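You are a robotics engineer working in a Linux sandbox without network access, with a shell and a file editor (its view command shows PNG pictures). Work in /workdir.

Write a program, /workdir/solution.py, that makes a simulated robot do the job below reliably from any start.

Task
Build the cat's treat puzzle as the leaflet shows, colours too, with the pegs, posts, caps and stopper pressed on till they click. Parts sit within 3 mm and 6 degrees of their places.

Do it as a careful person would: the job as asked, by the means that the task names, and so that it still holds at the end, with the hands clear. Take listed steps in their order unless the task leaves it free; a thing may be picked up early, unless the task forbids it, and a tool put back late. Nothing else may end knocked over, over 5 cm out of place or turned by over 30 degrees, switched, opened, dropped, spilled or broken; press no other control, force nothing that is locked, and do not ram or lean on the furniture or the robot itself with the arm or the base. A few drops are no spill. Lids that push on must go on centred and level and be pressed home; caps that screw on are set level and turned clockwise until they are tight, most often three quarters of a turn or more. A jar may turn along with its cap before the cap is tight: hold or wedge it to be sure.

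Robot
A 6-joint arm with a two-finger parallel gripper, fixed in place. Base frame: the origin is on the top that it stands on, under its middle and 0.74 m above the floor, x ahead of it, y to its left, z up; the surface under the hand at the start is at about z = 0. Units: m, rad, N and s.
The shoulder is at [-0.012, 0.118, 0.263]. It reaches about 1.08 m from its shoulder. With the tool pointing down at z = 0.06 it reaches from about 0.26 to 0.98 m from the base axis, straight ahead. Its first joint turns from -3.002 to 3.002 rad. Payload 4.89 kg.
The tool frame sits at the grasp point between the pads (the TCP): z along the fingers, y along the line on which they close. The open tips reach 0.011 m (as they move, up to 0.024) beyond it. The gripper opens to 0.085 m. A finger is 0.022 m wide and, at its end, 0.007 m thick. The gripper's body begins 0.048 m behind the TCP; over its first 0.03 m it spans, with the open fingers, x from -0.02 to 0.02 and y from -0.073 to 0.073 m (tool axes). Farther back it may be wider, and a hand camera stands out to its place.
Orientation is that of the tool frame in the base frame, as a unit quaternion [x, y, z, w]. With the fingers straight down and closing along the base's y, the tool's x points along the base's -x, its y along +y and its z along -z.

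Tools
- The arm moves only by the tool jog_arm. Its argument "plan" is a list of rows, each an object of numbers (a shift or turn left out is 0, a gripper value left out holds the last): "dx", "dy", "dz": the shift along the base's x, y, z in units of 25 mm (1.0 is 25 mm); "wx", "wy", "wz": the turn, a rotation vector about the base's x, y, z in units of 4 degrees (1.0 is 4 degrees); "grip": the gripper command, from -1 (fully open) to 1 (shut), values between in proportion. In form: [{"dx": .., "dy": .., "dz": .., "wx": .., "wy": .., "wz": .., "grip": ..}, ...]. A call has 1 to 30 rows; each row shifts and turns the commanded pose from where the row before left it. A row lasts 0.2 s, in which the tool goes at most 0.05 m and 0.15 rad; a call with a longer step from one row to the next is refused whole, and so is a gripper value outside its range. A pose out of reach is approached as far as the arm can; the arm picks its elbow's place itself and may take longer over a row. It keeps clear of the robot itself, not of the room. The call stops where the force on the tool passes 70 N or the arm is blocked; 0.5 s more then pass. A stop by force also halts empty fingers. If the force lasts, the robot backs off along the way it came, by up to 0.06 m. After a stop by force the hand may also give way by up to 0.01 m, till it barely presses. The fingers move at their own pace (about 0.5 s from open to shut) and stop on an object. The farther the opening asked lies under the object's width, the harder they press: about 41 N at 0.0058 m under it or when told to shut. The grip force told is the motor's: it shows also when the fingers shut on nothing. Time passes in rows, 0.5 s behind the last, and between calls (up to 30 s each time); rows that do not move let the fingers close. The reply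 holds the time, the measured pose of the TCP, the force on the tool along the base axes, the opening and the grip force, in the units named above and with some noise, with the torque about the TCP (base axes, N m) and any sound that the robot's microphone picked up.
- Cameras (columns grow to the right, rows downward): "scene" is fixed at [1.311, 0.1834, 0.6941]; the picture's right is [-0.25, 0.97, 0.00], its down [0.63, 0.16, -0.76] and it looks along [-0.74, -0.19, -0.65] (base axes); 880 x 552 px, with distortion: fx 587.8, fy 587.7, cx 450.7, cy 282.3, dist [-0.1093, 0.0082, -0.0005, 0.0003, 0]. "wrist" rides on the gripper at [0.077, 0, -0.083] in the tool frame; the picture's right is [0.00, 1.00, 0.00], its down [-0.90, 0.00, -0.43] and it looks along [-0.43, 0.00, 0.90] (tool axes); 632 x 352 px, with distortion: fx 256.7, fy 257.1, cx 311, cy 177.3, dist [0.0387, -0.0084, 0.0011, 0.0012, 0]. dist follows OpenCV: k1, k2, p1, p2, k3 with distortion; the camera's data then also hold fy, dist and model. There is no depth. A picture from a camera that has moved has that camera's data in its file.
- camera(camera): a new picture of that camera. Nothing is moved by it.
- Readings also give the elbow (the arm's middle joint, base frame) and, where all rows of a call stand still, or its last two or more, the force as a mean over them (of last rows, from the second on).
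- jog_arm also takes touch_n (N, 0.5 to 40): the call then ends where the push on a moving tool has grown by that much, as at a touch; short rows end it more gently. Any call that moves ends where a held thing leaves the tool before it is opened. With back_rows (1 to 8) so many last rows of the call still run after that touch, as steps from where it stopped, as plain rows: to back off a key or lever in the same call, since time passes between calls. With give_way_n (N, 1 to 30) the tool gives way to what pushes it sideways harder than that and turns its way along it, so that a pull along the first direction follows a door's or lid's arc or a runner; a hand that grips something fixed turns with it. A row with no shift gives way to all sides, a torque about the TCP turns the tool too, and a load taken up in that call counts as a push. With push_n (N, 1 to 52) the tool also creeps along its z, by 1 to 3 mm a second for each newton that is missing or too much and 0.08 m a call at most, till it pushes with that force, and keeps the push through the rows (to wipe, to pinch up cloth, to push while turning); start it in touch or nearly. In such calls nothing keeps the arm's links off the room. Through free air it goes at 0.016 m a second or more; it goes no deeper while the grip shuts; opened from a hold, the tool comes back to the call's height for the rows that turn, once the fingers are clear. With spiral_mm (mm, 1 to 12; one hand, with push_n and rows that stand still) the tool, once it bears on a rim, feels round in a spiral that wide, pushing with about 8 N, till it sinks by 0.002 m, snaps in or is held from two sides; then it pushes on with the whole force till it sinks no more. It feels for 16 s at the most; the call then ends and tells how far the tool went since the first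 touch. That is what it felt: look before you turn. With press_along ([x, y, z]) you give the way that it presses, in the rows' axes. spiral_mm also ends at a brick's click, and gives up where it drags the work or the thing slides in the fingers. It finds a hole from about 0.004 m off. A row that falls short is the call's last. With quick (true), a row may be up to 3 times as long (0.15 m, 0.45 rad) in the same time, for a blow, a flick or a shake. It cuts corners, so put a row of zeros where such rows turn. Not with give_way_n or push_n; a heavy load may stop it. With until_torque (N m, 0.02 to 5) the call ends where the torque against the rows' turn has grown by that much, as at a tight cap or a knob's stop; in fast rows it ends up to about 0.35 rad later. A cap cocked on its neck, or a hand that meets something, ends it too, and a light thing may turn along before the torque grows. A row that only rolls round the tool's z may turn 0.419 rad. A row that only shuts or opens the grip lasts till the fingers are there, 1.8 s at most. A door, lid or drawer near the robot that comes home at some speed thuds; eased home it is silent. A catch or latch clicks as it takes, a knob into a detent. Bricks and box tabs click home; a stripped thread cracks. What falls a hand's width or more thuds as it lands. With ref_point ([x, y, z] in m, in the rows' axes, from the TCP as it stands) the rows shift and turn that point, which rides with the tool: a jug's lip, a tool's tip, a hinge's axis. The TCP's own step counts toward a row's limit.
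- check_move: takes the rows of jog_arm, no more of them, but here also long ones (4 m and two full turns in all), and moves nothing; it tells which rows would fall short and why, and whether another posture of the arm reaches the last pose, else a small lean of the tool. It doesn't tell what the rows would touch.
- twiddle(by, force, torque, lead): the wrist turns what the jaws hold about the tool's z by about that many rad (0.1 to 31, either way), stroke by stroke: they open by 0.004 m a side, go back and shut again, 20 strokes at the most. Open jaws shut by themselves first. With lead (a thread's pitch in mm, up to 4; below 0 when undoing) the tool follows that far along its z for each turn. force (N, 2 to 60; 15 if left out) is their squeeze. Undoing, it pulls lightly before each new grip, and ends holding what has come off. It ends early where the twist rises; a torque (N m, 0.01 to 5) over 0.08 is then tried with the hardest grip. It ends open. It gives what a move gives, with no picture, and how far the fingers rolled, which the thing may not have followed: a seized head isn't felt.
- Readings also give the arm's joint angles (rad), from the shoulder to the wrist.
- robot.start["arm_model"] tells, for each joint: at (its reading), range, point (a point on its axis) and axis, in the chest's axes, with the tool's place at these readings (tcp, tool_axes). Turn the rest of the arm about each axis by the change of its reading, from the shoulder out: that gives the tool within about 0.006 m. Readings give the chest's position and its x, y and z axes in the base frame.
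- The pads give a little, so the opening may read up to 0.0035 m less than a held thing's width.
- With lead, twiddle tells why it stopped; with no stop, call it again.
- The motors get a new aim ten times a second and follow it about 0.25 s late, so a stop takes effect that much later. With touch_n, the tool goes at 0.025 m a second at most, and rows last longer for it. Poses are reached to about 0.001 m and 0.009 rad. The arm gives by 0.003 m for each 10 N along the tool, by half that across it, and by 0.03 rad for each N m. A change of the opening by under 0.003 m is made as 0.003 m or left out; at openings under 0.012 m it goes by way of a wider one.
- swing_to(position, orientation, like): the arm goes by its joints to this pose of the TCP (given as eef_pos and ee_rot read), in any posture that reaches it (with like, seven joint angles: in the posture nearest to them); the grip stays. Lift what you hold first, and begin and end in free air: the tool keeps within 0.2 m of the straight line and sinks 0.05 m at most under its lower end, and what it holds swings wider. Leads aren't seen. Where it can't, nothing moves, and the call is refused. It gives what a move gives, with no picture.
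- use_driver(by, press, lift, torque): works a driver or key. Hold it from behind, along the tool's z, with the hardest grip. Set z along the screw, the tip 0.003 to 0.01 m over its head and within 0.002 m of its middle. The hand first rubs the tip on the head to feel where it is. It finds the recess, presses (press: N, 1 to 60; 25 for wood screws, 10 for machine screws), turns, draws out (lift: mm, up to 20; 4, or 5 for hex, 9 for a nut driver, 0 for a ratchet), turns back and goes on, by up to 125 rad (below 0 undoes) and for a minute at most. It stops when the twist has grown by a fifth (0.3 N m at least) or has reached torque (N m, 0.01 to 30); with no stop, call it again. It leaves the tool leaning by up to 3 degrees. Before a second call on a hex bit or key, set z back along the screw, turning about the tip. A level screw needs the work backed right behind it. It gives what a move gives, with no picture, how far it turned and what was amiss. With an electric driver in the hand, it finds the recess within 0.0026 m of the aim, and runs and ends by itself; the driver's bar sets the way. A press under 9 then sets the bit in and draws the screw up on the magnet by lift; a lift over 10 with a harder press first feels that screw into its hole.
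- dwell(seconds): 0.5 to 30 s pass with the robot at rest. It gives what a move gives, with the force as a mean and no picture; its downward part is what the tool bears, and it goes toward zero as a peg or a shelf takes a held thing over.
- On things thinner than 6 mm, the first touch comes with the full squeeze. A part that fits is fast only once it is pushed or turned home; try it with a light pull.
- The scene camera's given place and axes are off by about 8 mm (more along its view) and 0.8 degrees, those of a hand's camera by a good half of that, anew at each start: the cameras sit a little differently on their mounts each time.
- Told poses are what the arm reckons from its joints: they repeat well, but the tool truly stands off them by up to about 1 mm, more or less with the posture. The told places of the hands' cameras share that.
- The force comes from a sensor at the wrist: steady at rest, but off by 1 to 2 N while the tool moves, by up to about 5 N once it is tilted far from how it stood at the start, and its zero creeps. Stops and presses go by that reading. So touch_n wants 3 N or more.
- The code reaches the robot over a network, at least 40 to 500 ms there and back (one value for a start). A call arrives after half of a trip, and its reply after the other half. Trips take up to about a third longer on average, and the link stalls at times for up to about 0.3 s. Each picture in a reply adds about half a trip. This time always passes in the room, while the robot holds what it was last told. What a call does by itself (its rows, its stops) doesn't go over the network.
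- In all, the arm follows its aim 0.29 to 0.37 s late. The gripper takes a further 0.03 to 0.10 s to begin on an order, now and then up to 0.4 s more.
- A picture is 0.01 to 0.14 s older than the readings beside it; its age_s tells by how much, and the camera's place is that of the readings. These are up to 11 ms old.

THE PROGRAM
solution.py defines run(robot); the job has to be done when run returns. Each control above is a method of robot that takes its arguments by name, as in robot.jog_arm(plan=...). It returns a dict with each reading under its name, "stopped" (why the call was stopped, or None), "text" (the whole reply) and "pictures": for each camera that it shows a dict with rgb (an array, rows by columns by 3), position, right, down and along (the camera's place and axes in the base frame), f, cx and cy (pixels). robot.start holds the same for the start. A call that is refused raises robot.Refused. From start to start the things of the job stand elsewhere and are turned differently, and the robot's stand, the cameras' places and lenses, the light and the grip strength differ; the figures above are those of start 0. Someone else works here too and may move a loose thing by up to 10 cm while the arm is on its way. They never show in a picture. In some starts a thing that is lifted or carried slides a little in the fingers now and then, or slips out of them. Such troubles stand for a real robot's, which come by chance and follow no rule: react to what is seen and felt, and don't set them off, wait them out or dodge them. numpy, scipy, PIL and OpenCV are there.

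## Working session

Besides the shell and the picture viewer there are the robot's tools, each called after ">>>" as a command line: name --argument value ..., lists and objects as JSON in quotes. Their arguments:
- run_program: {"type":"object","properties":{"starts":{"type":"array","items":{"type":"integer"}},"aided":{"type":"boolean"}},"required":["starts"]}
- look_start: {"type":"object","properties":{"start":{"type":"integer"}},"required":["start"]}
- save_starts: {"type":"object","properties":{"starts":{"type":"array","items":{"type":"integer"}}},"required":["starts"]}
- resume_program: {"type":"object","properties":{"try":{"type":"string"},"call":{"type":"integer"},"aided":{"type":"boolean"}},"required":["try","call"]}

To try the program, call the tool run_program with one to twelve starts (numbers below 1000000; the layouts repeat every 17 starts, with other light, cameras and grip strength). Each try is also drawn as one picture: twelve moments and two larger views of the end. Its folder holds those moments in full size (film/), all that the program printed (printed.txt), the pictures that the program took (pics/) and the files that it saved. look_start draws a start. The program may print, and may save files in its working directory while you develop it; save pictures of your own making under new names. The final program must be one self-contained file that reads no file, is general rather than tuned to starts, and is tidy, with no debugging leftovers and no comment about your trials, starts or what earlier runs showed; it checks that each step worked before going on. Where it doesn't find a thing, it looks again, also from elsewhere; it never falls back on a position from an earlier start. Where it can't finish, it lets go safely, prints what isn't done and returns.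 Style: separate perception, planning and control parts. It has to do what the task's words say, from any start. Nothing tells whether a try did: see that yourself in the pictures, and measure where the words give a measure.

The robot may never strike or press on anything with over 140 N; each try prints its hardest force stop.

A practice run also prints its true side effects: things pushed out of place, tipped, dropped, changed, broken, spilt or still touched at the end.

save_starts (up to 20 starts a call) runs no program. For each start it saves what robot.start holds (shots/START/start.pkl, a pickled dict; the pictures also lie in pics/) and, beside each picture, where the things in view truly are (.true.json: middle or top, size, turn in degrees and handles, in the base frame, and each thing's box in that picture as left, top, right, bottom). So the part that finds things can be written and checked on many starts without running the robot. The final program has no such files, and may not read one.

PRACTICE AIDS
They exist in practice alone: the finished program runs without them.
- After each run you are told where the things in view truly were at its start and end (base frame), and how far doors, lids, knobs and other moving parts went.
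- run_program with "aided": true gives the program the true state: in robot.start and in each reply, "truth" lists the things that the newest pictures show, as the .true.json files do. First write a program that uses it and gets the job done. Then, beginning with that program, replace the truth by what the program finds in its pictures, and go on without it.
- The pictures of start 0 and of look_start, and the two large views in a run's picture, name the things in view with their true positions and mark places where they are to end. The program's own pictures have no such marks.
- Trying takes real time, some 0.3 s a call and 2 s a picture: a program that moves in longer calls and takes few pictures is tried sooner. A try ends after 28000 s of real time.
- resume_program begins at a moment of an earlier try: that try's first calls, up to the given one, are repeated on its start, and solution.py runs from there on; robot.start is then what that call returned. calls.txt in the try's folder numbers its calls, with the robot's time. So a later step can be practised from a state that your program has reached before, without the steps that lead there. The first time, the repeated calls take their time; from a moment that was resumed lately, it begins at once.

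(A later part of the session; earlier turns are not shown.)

View /workdir/runs/014_start6/film.png

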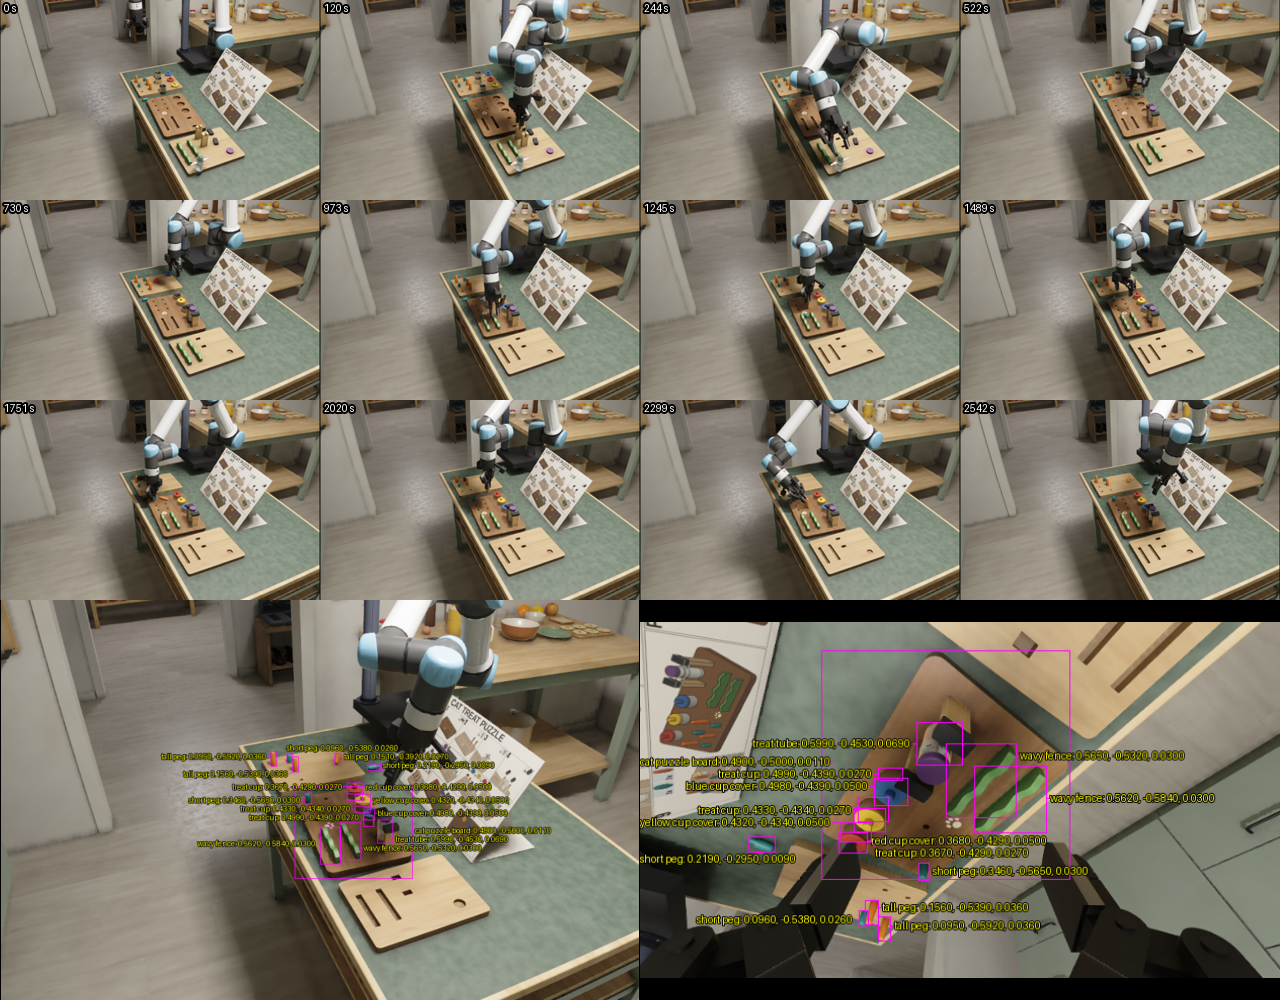

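```bash
cd /workdir; sed -n 215,330p runs/014_start6/printed.txt | cut -c1-220
```

```text
[508]    seat (78, -26, 10) cost 0.2 lean 20
[509]       load 0.62 [-0.25  0.02  0.12] [ 0.01 -0.01 -0.04] | free 0.63 [ 0.86 -0.09  6.18] [-0.03  5.41  0.02] 96
[509]       track board 0.78 83 [ 0.09 -0.02  0.05] 0.05
[509]       aim error [-0.17  0.26] [ 0.14 -0.13 -0.29]
[511]       touch -0.4 [-0.1  0.5  0.4] False
[512]       push 14 -0.6 [ 0.31  3.16 11.93] False
[518]       verify 0.86 132 [ 0.04 -0.28 -0.09] 0.4
[527]       track board 0.85 382 [-0.23  0.56 -0.11] -0.13
[527]       track tray 0.85 218 [ 0.44  0.19 -0.01] -0.14
[527]       refit short peg 0.71 193 [-0.28 -0.47 -0.54] tilt 89.0
[527]   take short peg tilt 89 [ 290.21 -597.01    8.75]
[531]    pick w 18 open 24 cost 8.8 lean 44 to (-138, -76, 10)
[532]       hover 0.73 0.68 67 [ 0.35 -0.24 -0.23] 10.7
[535]       grip 16.7 [-0.02  0.11  0.24] [-0.83 -0.38  0.08]
[538]    seat (-138, -76, 10) cost 1.1 lean 44
[540]       load 0.62 [0.24 0.09 0.16] [-0.  0.  0.] | free 0.63 [0.15 0.1  0.32] [-0.01 -0.37  0.01] 67
[540]       track board 0.87 128 [ 0.71 -0.44  0.01] -0.03
[540]       aim error [-0.32  0.44] [0.17 0.12 0.06]
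[542]       touch 9.8 [-0.7 -0.3  1.3] False
[543]       SPIRAL 6.8 [-2.53  0.94] [ 0.31 -0.38  7.65] False stopped in row 5: it sank and bears again, or is held from two sides; the commanded pose is now the measured one
[544] setback: the short peg did not go into its place
[547]    seat (-138, -76, 10) cost 1.0 lean 44
[548]       load 0.56 [0.44 0.14 0.34] [-0.01  0.01  0.01] | free 0.6 [0.2  0.14 1.44] [-0.01  1.55  0.01] 62
[548]       track board 0.83 120 [-0.54  0.44  0.02] -0.16
[551]       aim error [0.69 0.34] [-0.21  0.02 -0.34]
[553]       touch 10.3 [-0.2  0.6  1.9] False
[554]       SPIRAL 9.6 [ 1.39 -1.8 ] [ 0.19 -0.42  8.29] False None
[555] setback: the short peg did not go into its place
[558]    seat (-138, -76, 10) cost 1.0 lean 44
[559]       load 0.18 [ 0.09 -0.02  0.03] [ 0.    0.03 -0.  ] | free 0.41 [ 2.77 -0.06  2.44] [ 0.   6.3 -0. ] 51
[559]       track board 0.83 116 [-0.23  0.64  0.04] -0.29
[563]    seat (-46, -76, 10) cost 0.9 lean 50
[564]       load 0.25 [-0.25 -0.04 -0.03] [ 0.   -0.03 -0.  ] | free 0.27 [-1.08 -0.07  1.31] [ 0.01 -0.9  -0.01] 60
[564]       track board 0.81 165 [0.11 0.63 0.05] -0.1
[566]       aim error [ 0.12 -0.63] [0.1  0.28 0.03]
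[568]       touch 11.1 [-0.1  1.2  0.6] False
[569]       SPIRAL 3.9 [1.33 5.77] [-0.93  0.06  8.15] False stopped in row 5: the held thing left the tool; the commanded pose is now the measured one
[569] the short peg has slipped out
[570] setback: the short peg did not go into its place
[581]       track board 0.82 974 [-0.09 -0.28 -0.14] 0.14
[581]    hunt short peg [ 0.44 -0.57  0.  ] [(0.72, array([ 506.28, -557.81,   31.82]), 89)]
[585]       track tray 0.84 178 [-0.09  0.27  0.06] 0.04
[585]       refit tall peg 0.74 128 [ 0.39 -0.    0.07] tilt 0.0
[585]   take tall peg tilt 0 [ 215.34 -539.91   35.9 ]
[589]    pick w 18 open 34 cost 0.1 lean 0 to (-138, -22, 10)
[590]       hover 0.84 0.79 70 [-0.   -0.12  0.03] 1.4
[593]       grip 17.2 [0.17 0.28 0.18] [-0.35  0.02  0.98]
[596]    seat (-138, -22, 10) cost 0.0 lean 0
[597]       load 0.5 [0.07 0.03 0.11] [0.01 0.03 0.  ] | free 0.56 [ 4.42  0.1  13.93] [ 0.   39.23 -0.  ] 71
[597]       track board 0.86 162 [-0.16 -0.25 -0.04] 0.03
[597]       aim error [ 0.18 -0.21] [-0.15  0.23 -0.08]
[599]       touch 9.4 [-0.1 -0.2  0.9] False
[600]       SPIRAL 5.2 [ 1.   -0.06] [-0.97  0.06  7.72] False stopped in row 5: it sank and bears again, or is held from two sides; the commanded pose is now the measured one
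[601] setback: the tall peg did not go into its place
[604]    seat (-138, -22, 10) cost 0.0 lean 0
[605]       load 0.5 [-0.09 -0.    0.22] [ 0.01 -0.26  0.  ] | free 0.54 [-0.88 -0.02  0.34] [ 0.   -1.34  0.  ] 71
[605]       track board 0.83 150 [ 0.33 -0.2   0.05] 0.09
[605]       aim error [-0.24  0.06] [-0.05  0.26 -0.11]
[607]       touch 10.2 [-0.2  0.5  0.6] False
[608]       SPIRAL 5.2 [-1.89 -0.17] [0.55 0.47 7.06] False stopped in row 5: it sank and bears again, or is held from two sides; the commanded pose is now the measured one
[609] setback: the tall peg did not go into its place
[612]    seat (-92, -76, 10) cost 0.0 lean 0
[613]       load 0.49 [0.05 0.11 0.09] [0.   0.05 0.  ] | free 0.49 [0.46 0.02 1.48] [-0.    4.56  0.  ] 71
[613]       track board 0.87 140 [-0.35 -0.28  0.02] 0.0
[614]       aim error [-0.21 -0.41] [-0.   -0.14 -0.01]
[616]       touch 10.3 [-0.3 -0.4 -0.7] False
[617]       SPIRAL 4.5 [-1.26  0.46] [-0.89  0.26  7.12] False stopped in row 5: it sank and bears again, or is held from two sides; the commanded pose is now the measured one
[618] setback: the tall peg did not go into its place
[621]    seat (-46, -22, 10) cost 0.0 lean 0
[622]       load 0.46 [-0.   -0.   -0.07] [-0.    0.08 -0.  ] | free 0.48 [ 0.51 -0.03 -0.4 ] [-0.01  1.19  0.  ] 71
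[622]       track board 0.82 122 [-0.12  0.13 -0.04] 0.02
[623]       aim error [0.03 0.57] [-0.05 -0.24 -0.14]
[625]       touch 10.3 [-0.6  0.1  0.2] False
[626]       SPIRAL 4.6 [-0.09  0.59] [-0.2   0.56  7.45] False stopped in row 5: it sank and bears again, or is held from two sides; the commanded pose is now the measured one
[627] setback: the tall peg did not go into its place
[635] setback: there is no clear way for the arm
[635] setback: there is no clear way for the arm
[635] setback: there is no clear way for the arm
[635] setback: there is no clear way for the arm
[649]       track board 0.84 1055 [ 0.18  0.11 -0.08] -0.12
[649]       verify 0.63 238 [ 0.01 -0.59 -0.05] 0.3
[649]       verify 0.62 138 [-0.52 -0.06  0.12] 0.2
[649]       verify 0.22 68 [ 0.35 -0.11  0.04] 0.2
[655]       verify again 0.53 193 [-0.17 -0.23  1.74] 3.5
[655]       verify 0.63 56 [ 0.47 -0.53  0.  ] 0.2
[655]       verify 0.66 342 [-0.58  0.11  0.11] 0.3
[655]       verify 0.72 352 [-0.52  0.2   0.01] 0.3
[655]       verify 0.73 259 [ 0.57 -0.76 -0.14] 0.2
[655]       verify 0.86 556 [ 0.24 -0.16 -0.26] 0.2
[655]       verify 0.84 494 [-0.09 -0.27 -0.29] 0.0
[667] REFUSED jog_arm row 3 steps farther than a row can; nothing moved
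[667]       no view: a move was refused (row 3 steps farther than a row can; nothing moved)
[667]       track tray 0.79 289 [-0.04 -0.32 -0.05] 0.02
[667]    hunt tall peg [ 0.12 -0.42  0.  ] [(0.78, array([  85.09, -435.36,   26.89]), 93)]
[674]       track board 0.87 603 [-0.26  0.19  0.06] 0.07
[674]       refit short peg 0.73 186 [-0.38  0.06 -0.48] tilt 88.7
[674]   take short peg tilt 89 [ 506.13 -558.02   31.6 ]
[681]    pick w 40 open 56 cost 6.7 lean 1 to None
[682]       hover 0.75 0.7 70 [0.4  0.1  0.51] 9.2
[686]       grip 40.0 [ 0.27 -0.22  0.2 ] [0.64 0.28 0.35]
[689]    park [ 767.45 -405.66   26.91] tilt 90 cost 8.1 lean 9
[692]       load 0.37 [ 0.11  0.08 -0.  ] [ 0. -0.  0.] | free 0.43 [-4.96  0.01  7.12] [-0.01 27.65  0.01] 69
[694]       down [-0.35  0.75  0.71] [ 0.3 -0.3  0.8]
[705]       track tray 0.74 214 [ 0.72  0.24 -0.05] 0.08
[705]       refit short peg 0.68 192 [ 0.23  1.06 -0.89] tilt 88.7
[705]   take short peg tilt 89 [ 767.33 -404.     26.78]
[709]    pick w 18 open 34 cost 6.9 lean 39 to (-46, -76, 10)
[711]       hover 0.67 0.54 60 [ 0.01 -0.02 -0.45] 18.8
[714]       grip 16.7 [-0.16  0.67  0.61] [ 0.47 -0.03  0.54]
[717]    seat (-46, -76, 10) cost 1.3 lean 51
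[718]       load 0.27 [-0.2   0.14 -0.08] [0.   0.05 0.  ] | free 0.55 [-6.67  0.06  3.03] [-0.   -6.18 -0.  ] 52
[718]       track board 0.86 124 [0.18 0.81 0.12] 0.02
[722]    seat (-138, -76, 10) cost 1.3 lean 57
[723]       load 0.58 [0.07 0.08 0.06] [-0.   -0.02 -0.  ] | free 0.58 [-0.48  0.07  0.53] [-0.   -0.67 -0.  ] 57
[723]       track board 0.28 29 [0.06 0.16 0.03] -0.06
[723]       aim error [0.26 0.46] [ 0.15 -0.23  0.14]
```

```bash
cd /workdir; cat src/80_build.py
```

```text
# ======================================================================================
# Control: building
# ======================================================================================

IN_HOLE = 3.6 * MM              # a part this near to home has found its hole, though it may not have clicked
CLEAR_OF_HOLE = 0.018           # the height over a hole's mouth from which the hand takes a last look
GRIP_PUSHES, TIP_PUSHES = (14, 26), (25, 38, 52)        # N; a part slides between the pads under a harder push


class Builder:
    def __init__(self, robot):
        self.table, self.hand = Table(), Hand(robot)
        self.pilot = Pilot(self.hand, self.table)
        self.surveyor = Surveyor(self.pilot)
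        self.places = []
        self.latched = set()                    # the places at which a part has clicked
        self.spots = []                         # free spots for putting the held part down
        self.setbacks = 0                       # since the last part went home
        self.misses = 0                         # vain tries to seat the held part

    def is_done(self, place):
        return place in self.table.seated and (place in self.latched or not place.clicks)

    def build(self):
        steps = self.surveyor.survey()
        self.places = [place for step in steps for place in step]
        for _ in range(3):
            for step in steps:
                self.do_step(step)
            self.surveyor.retried(self.inspect)
            if all(map(self.is_done, self.places)):
                return

    def do_step(self, step):
        self.setbacks = 0
        for _ in range(10 + 10 * len(step)):
            todo = [place for place in step if not self.is_done(place) and all(base in self.table.seated for base in place.bases)]
            if not todo and not self.pilot.load or self.setbacks > 7:
                break
            try:
                unlatched = [place for place in todo if place in self.table.seated]
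                if self.pilot.load:
                    self.deliver(todo)
                elif unlatched:
                    self.press_home(unlatched[0])
                elif not self.fetch(todo):
                    break
            except Setback as setback:
                print(f"setback: {setback}")
                self.setbacks += 1
                self.check_load()
        self.let_go()

    def check_load(self):
        """Notes it if the held part has left the fingers."""
        load = self.pilot.load
        if load and self.hand.opening < self.pilot.pinch.width * MM - 5 * MM:
            print(f"the {load.shape.name} has slipped out")
            self.surveyor.lose(Thing(load.shape, self.hand.tool @ load.pose))
            self.pilot.load = None

    # ---- taking a part

    def fetch(self, places):
        """Takes a part for one of some places, or one that is in its way; tells whether there is any to take."""
        table, shapes = self.table, list(dict.fromkeys(place.shape for place in places))
        self.pilot.rise()
        self.surveyor.watch_leaflet()
        for shape in [s for s in self.surveyor.last_seen if table.missing(s) > 0]:
            self.surveyor.hunt(shape)
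            self.surveyor.last_seen.pop(shape)
        if not any(t.shape in shapes for t in table.loose) and not any(self.surveyor.hunt(shape) for shape in shapes):
            return False
        parts = sorted((t for t in table.loose if t.shape in shapes),
                       key=lambda t: (t.tilt < 15 * DEG, -t.pose[2, 3] // 0.008, np.linalg.norm(t.centre - table.board.centre)))
        first = self.setbacks // 2 % len(parts)
        for part in parts[first:] + parts[:first]:
            if part in table.loose and self.take(part, places):
                return True
        for blocker in self.blockers(parts, places):
            if blocker in table.loose and self.take(blocker, []):
                return True
        raise Setback("no part can be taken as things lie")

    def blockers(self, parts, places):
        """The loose parts that lie on some places or nearest to some parts."""
        for place in places:
            yield from self.table.in_the_way(place)
        points = [t.centre for t in parts] + [self.table.home(place).centre for place in places]
        distances = {t: t.distance(np.array(points)).min() for t in self.table.loose if t not in parts}
        yield from [t for t in sorted(distances, key=distances.get) if distances[t] < 0.1][:3]

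    def take(self, part, places):
        """Picks a part up so that it can be seated, or else put down better; tells whether there is a way to."""
        table, pilot = self.table, self.pilot
        views = self.surveyor.examine(part)
        if views is None:
            raise Setback(f"the {part.shape.name} is not where it was")
        print("  take", part.shape.name, "tilt", round(part.tilt / DEG), part.centre * 1e3)  # DEV
        for place in places:
            if place.shape is part.shape and self.sits_in(part, place):
                table.loose.remove(part)
                table.seated.append(place)
                return True
        stops = list(itertools.islice(plan_pickups(pilot.room(part), self.hand.tool, part, home_goals(table, part, places)), 12))
        self.spots = []
        if not stops:
            self.spots = self.surveyor.find_spots(part.centre)
            goals = parking_goals(part.shape, self.spots, max(part.tilt + 10 * DEG, min(part.shape.tilts) * DEG))
            stops = list(itertools.islice(plan_pickups(pilot.room(part), self.hand.tool, part, goals), 12))
        if not stops:
            return False
        first = 2 * self.setbacks % len(stops)
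        stop = pilot.go(stops[first:] + stops[:first], lambda stop: stop.hover, lambda stop: stop.opening)
        print("   pick w", stop.pinch.width, "open", round(stop.opening * 1e3), "cost", round(stop.cost, 1), "lean", round(angle_between(stop.tool[:3, 2], -Z) / DEG), "to", stop.goal.place and stop.goal.place.spot)  # DEV
        self.close_on(part, stop, views)
        return True

    def close_on(self, part, stop, views):
        """From over a part: takes a last look, goes down round it, grips it and lifts it."""
        table, hand, shape = self.table, self.hand, part.shape
        hand.settle(stop.hover)
        view, others = hand.wrist_view(), table.besides(part)
        now = table.settled(shape, stop.part.pose, views + [view] * 2, others, (4, 3, 2, 1.5))
        last = judged(shape, now.pose, [view], others)
        print("      hover", round(now.score, 2), round(last.score, 2), round(last.seen), (now.centre - stop.part.centre) * 1e3, round(gap(now.pose, stop.part.pose)[1] / DEG, 1))  # DEV
        if last.score < LOST and last.seen > 30 or np.linalg.norm(now.centre - stop.part.centre) > 4 * MM:
            raise Setback(f"the {shape.name} has moved")
        tool = shifted(stop.tool, (now.centre - stop.part.centre) * (1, 1, 0))
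        hand.settle(shifted(tool, Z * (hand.tool[2, 3] - tool[2, 3])), Z * tip_reach(stop.opening))
        aim = shifted(hand.tool, Z * (tool[2, 3] - hand.tool[2, 3]))
        if hand.feel(shifted(aim, 6 * MM * Z), 5) or hand.feel(aim, 4, 2 * MM):
            print("      touch at", round((hand.tool[2, 3] - aim[2, 3]) * 1e3, 1))  # DEV
            if hand.tool[2, 3] > aim[2, 3] + 2.5 * MM:
                raise Setback(f"the fingers met something beside the {shape.name}")
            hand.withdraw(2 * MM)
        hand.set_opening(0)
        print("      grip", round(hand.opening * 1e3, 1), hand.force - hand.idle_force, (hand.tool - tool)[:3, 3] * 1e3)  # DEV
        if not -4.5 * MM < hand.opening - stop.pinch.width * MM < 1.5 * MM:
            hand.set_opening(stop.opening)
            raise Setback(f"the fingers did not get hold of the {shape.name}")
        table.loose.remove(part)
        load = Thing(shape, inverse(hand.tool) @ now.pose)
        self.pilot.load, self.pilot.pinch, self.misses = Thing(shape, centred(load, stop.pinch)), stop.pinch, 0
        self.pilot.rise()

    # ---- setting a part down

    def deliver(self, places):
        """Seats the held part in one of some places, or else puts it down where it can be taken better."""
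        pilot = self.pilot
        pilot.rise()
        goals = home_goals(self.table, pilot.load, places) if self.misses < 4 else []
        stops = list(itertools.islice(plan_deliveries(pilot.room(), self.hand.tool, pilot.load, pilot.pinch, goals), 12))
        if stops:
            first = 2 * self.misses % len(stops)
            self.seat(stops[first:] + stops[:first])
        else:
            self.park(places)

    def look_at_load(self, others=()):
        """Fits the held part to a new view; gives the view and how far the part is from where it was thought to be."""
        pilot, view = self.pilot, self.hand.wrist_view()
        load = fit_load(pilot.load, view, others)
        moved = gap(load.pose, pilot.load.pose) if load.score > LOST else (0, 0)
        pilot.load = load if load.score > LOST else pilot.load
        return view, moved

    def seat(self, stops):
        table, hand, pilot = self.table, self.hand, self.pilot

        def hover(stop):
            return shifted(stop.tool, Z * (stop.goal.place.depth * MM + CLEAR_OF_HOLE))

        try:
            stop = pilot.go(stops, hover)
        except Setback:
            self.misses += 1
            raise
        place, spin = stop.goal.place, inverse(table.board.pose) @ stop.goal.pose
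        print("   seat", place.spot, "cost", round(stop.cost, 1), "lean", round(angle_between(stop.tool[:3, 2], -Z) / DEG))  # DEV
        hand.settle(hover(stop))
        view, (slid, swung) = self.look_at_load()
        if not self.surveyor.track(table.board, [view], [Thing(place.shape, hand.tool @ pilot.load.pose)]):
            self.surveyor.resurvey()
            raise Setback("the board has been moved")
        home = table.board.pose @ spin
        if slid > 3 * MM or swung > 3 * DEG or gap(home, stop.goal.pose)[0] > 3 * MM:
            return
        self.misses += 1
        self.insert(place, home)
        self.release(stop.opening, stop.hover[2, 3] - stop.tool[2, 3])
        table.seated.append(place)
        self.verify(place, [hand.wrist_view()])
        self.setbacks = 0

    def insert(self, place, home):
        """Lowers the held part into its hole, feels for the hole if it meets the rim, and pushes it home."""
        hand, held = self.hand, self.pilot.load.pose
        tool = home @ inverse(held)

        def height():
            return (hand.tool @ held)[2, 3] - home[2, 3]

        def descend(to, force, step):
            return hand.feel(shifted(hand.tool, Z * (to - height())), force, step)

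        hand.clicked = False
        hand.settle(shifted(tool, Z * height()), held[:3, 3])
        print("      aim error", (hand.tool @ held - home)[:2, 3] * 1e3, rotvec((hand.tool @ held)[:3, :3] @ home[:3, :3].T) / DEG)  # DEV
        if not descend(place.depth * MM + 4 * MM, 5, 5 * MM):
            descend(-4 * MM, 4, 2 * MM)
        print("      touch", round(height() * 1e3, 1), hand.force - hand.idle_force, hand.clicked)  # DEV
        if IN_HOLE < height() < place.depth * MM + 5 * MM:
            hand.push(10, 5, spiral_mm=4)
            print("      SPIRAL", round(height() * 1e3, 1), (hand.tool @ held - home)[:2, 3] * 1e3, hand.force - hand.idle_force, hand.clicked, hand.reply["stopped"])  # DEV
        self.check_load()
        if not self.pilot.load or height() > IN_HOLE:
            hand.relax()
            raise Setback(f"the {place.shape.name} did not go into its place")
        for force in GRIP_PUSHES if place.clicks else GRIP_PUSHES[:1]:
            if not hand.clicked and height() > -3 * MM:
                hand.push(force)
                print("      push", force, round(height() * 1e3, 1), hand.force - hand.idle_force, hand.clicked)  # DEV
        if hand.clicked:
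            self.latched.add(place)

    def release(self, opening, rise):
        self.hand.relax()
        self.hand.set_opening(opening)
        self.pilot.load = None
        self.hand.withdraw(rise)

    def sits_in(self, part, place):
        home = self.table.board.pose @ place.pose
        turned = 0 if part.shape.is_round else abs(wrap(2 * (yaw_of(part.pose) - yaw_of(home)))) / 2
        offset = part.centre - apply(home, part.shape.centre)
        return (np.hypot(*offset[:2]) < 2 * MM and -2.5 * MM < offset[2] < (3.5 if place.clicks else 2.2) * MM
                and max(part.tilt, turned) < 4.5 * DEG)

    def verify(self, place, views):
        """Makes sure that a part sits in its place; if it does not, it counts as loose again."""
        table, home = self.table, self.table.board.pose @ place.pose
        table.seated.remove(place)
        others = table.besides(None)
        part = fit(place.shape, home, views, stiffness((0.3, 0.3, 0.2), (0.5, 0.5, 0.5)), others, (3, 2, 1.5))
        print("      verify", round(part.score, 2), round(part.seen), (part.pose - home)[:3, 3] * 1e3, round(gap(part.pose, home)[1] / DEG, 1))  # DEV
        if part.score < LIKELY or not self.sits_in(part, place):
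            table.seated.append(place)
            views = self.pilot.look_round(part.centre, 3, others)
            table.seated.remove(place)
            self.surveyor.refresh(views, part.centre)
            home = table.board.pose @ place.pose
            part = max((fit(place.shape, shifted(home, Z * rise), views, LOOSE, others, (6, 4, 3, 2, 1.5))
                        for rise in (0, place.depth * MM / 2, place.depth * MM)), key=lambda t: t.score)
            print("      verify again", round(part.score, 2), round(part.seen), (part.pose - home)[:3, 3] * 1e3, round(gap(part.pose, home)[1] / DEG, 1))  # DEV
        if part.score > LOST and self.sits_in(part, place):
            table.seated.append(place)
            return
        self.latched.discard(place)
        if part.score > LIKELY:
            table.loose.append(part)
        else:
            self.surveyor.lose(part)
        raise Setback(f"{place} does not sit right")

    def press_home(self, place):
        """Presses a seated part with the shut fingertips until it clicks."""
        table, hand, pilot = self.table, self.hand, self.pilot
        pilot.rise()
        hand.set_opening(0)
        others = [table.home(other) for other in table.seated if other is not place] + table.loose + table.slabs
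        tools = plan_presses(Room(hand.arm, others), hand.tool, table.home(place))
        tool = pilot.go(tools, lambda T: shifted(T, Z * CLEAR_OF_HOLE))
        before = table.board.pose
        hand.settle(shifted(tool, Z * CLEAR_OF_HOLE))
        if not self.surveyor.track(table.board, [hand.wrist_view()]):
            self.surveyor.resurvey()
            raise Setback("the board has been moved")
        tool = table.board.pose @ inverse(before) @ tool
        hand.settle(shifted(tool, Z * CLEAR_OF_HOLE), Z * tip_reach(0))
        hand.clicked = False
        hand.feel(shifted(hand.tool, Z * (tool[2, 3] - hand.tool[2, 3] - 3 * MM)), 4, 2 * MM)
        print("   press", place.spot, "touch", round((hand.tool - tool)[2, 3] * 1e3, 1))  # DEV
        for force in TIP_PUSHES:
            if not hand.clicked and abs(hand.tool[2, 3] - tool[2, 3]) < 5 * MM:
                hand.push(force, 10)
                print("      push", force, round((hand.tool - tool)[2, 3] * 1e3, 1), hand.force - hand.idle_force, hand.clicked)  # DEV
        if hand.clicked:
            self.latched.add(place)
        hand.relax()
        hand.withdraw(0.025)
        self.verify(place, [hand.wrist_view()])
        if place not in self.latched:
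            raise Setback(f"{place} did not click")

    def park(self, places=()):
        """Puts the held part down on a tray, so that it can be taken for one of some places if that is possible."""
        hand, pilot, shape = self.hand, self.pilot, self.pilot.load.shape
        self.spots = self.spots or self.surveyor.find_spots(hand.tool[:3, 3])
        room, homes = pilot.room(), home_goals(self.table, pilot.load, places)
        stops = list(itertools.islice(plan_deliveries(room, hand.tool, pilot.load, pilot.pinch, parking_goals(shape, self.spots)), 14))
        for stop in stops:
            if homes and stop.part.tilt > 60 * DEG:
                onward = next(plan_pickups(room, stop.tool, stop.part, homes), None)
                stop.cost += onward.cost / 2 if onward else 6
        stop = pilot.go(sorted(stops, key=lambda stop: stop.cost), lambda stop: shifted(stop.tool, 0.025 * Z))
        print("   park", stop.part.centre * 1e3, "tilt", round(stop.part.tilt / DEG), "cost", round(stop.cost, 1), "lean", round(angle_between(stop.tool[:3, 2], -Z) / DEG))  # DEV
        hand.settle(shifted(stop.tool, 0.025 * Z))
        slid, swung = self.look_at_load()[1]
        if slid > 3 * MM or swung > 6 * DEG:
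            return
        if not hand.feel(shifted(hand.tool, -0.02 * Z), 4):
            hand.feel(shifted(hand.tool, -0.01 * Z), 3, 1.5 * MM)
        part = Thing(shape, hand.tool @ pilot.load.pose)
        print("      down", (part.pose - stop.part.pose)[:3, 3] * 1e3, hand.force - hand.idle_force)  # DEV
        self.table.loose.append(part)
        self.release(stop.opening, stop.hover[2, 3] - stop.tool[2, 3])
        self.spots = []

    def let_go(self):
        """Leaves the hand empty: the held part goes on a tray, or failing that on whatever is under it."""
        for _ in range(3):
            try:
                if self.pilot.load:
                    self.park()
            except Setback as setback:
                print(f"setback: {setback}")
                self.check_load()
        if self.pilot.load:
            self.hand.feel(shifted(self.hand.tool, -Z * lowest_point(self.hand.tool, self.hand.opening, self.pilot.load)), 4)
            self.surveyor.lose(Thing(self.pilot.load.shape, self.hand.tool @ self.pilot.load.pose))
            self.release(self.hand.opening + 0.01, 0.03)

    # ---- the end

    def inspect(self):
        """Looks over the board; whatever no longer sits in its place counts as loose again."""
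        table = self.table
        views = self.pilot.look_over(levelled(table.board.pose) @ flat_pose(0, 0, 0.03, np.pi / 2))
        self.surveyor.refresh(views, table.board.centre)
        for place in [p for p in table.seated if p.shape is TUBE or not any(p in other.bases for other in table.seated)]:
            try:
                self.verify(place, views_of(table.home(place).centre, views))
            except Setback as setback:
                print(f"setback: {setback}")

    def finish(self):
        """Lets go, takes the hand clear, and tells what is not done."""
        try:
            self.let_go()
            self.hand.withdraw(max(0.25 - self.hand.tool[2, 3], 0.01))
            self.hand.set_opening(WIDE)
        except Setback as setback:
            print(f"setback: {setback}")
        undone = [place for place in self.places if not self.is_done(place)]
        for place in undone:
            print(f"not done: {place}" + (" has not clicked" if place in self.table.seated else ""))
        if not undone:
            print("the puzzle is built" if self.places else "not done: nothing is built")


def run(robot):
    builder = Builder(robot)
    try:
        builder.build()
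    except Setback as setback:
        print(f"giving up: {setback}")
    finally:
        builder.finish()
```

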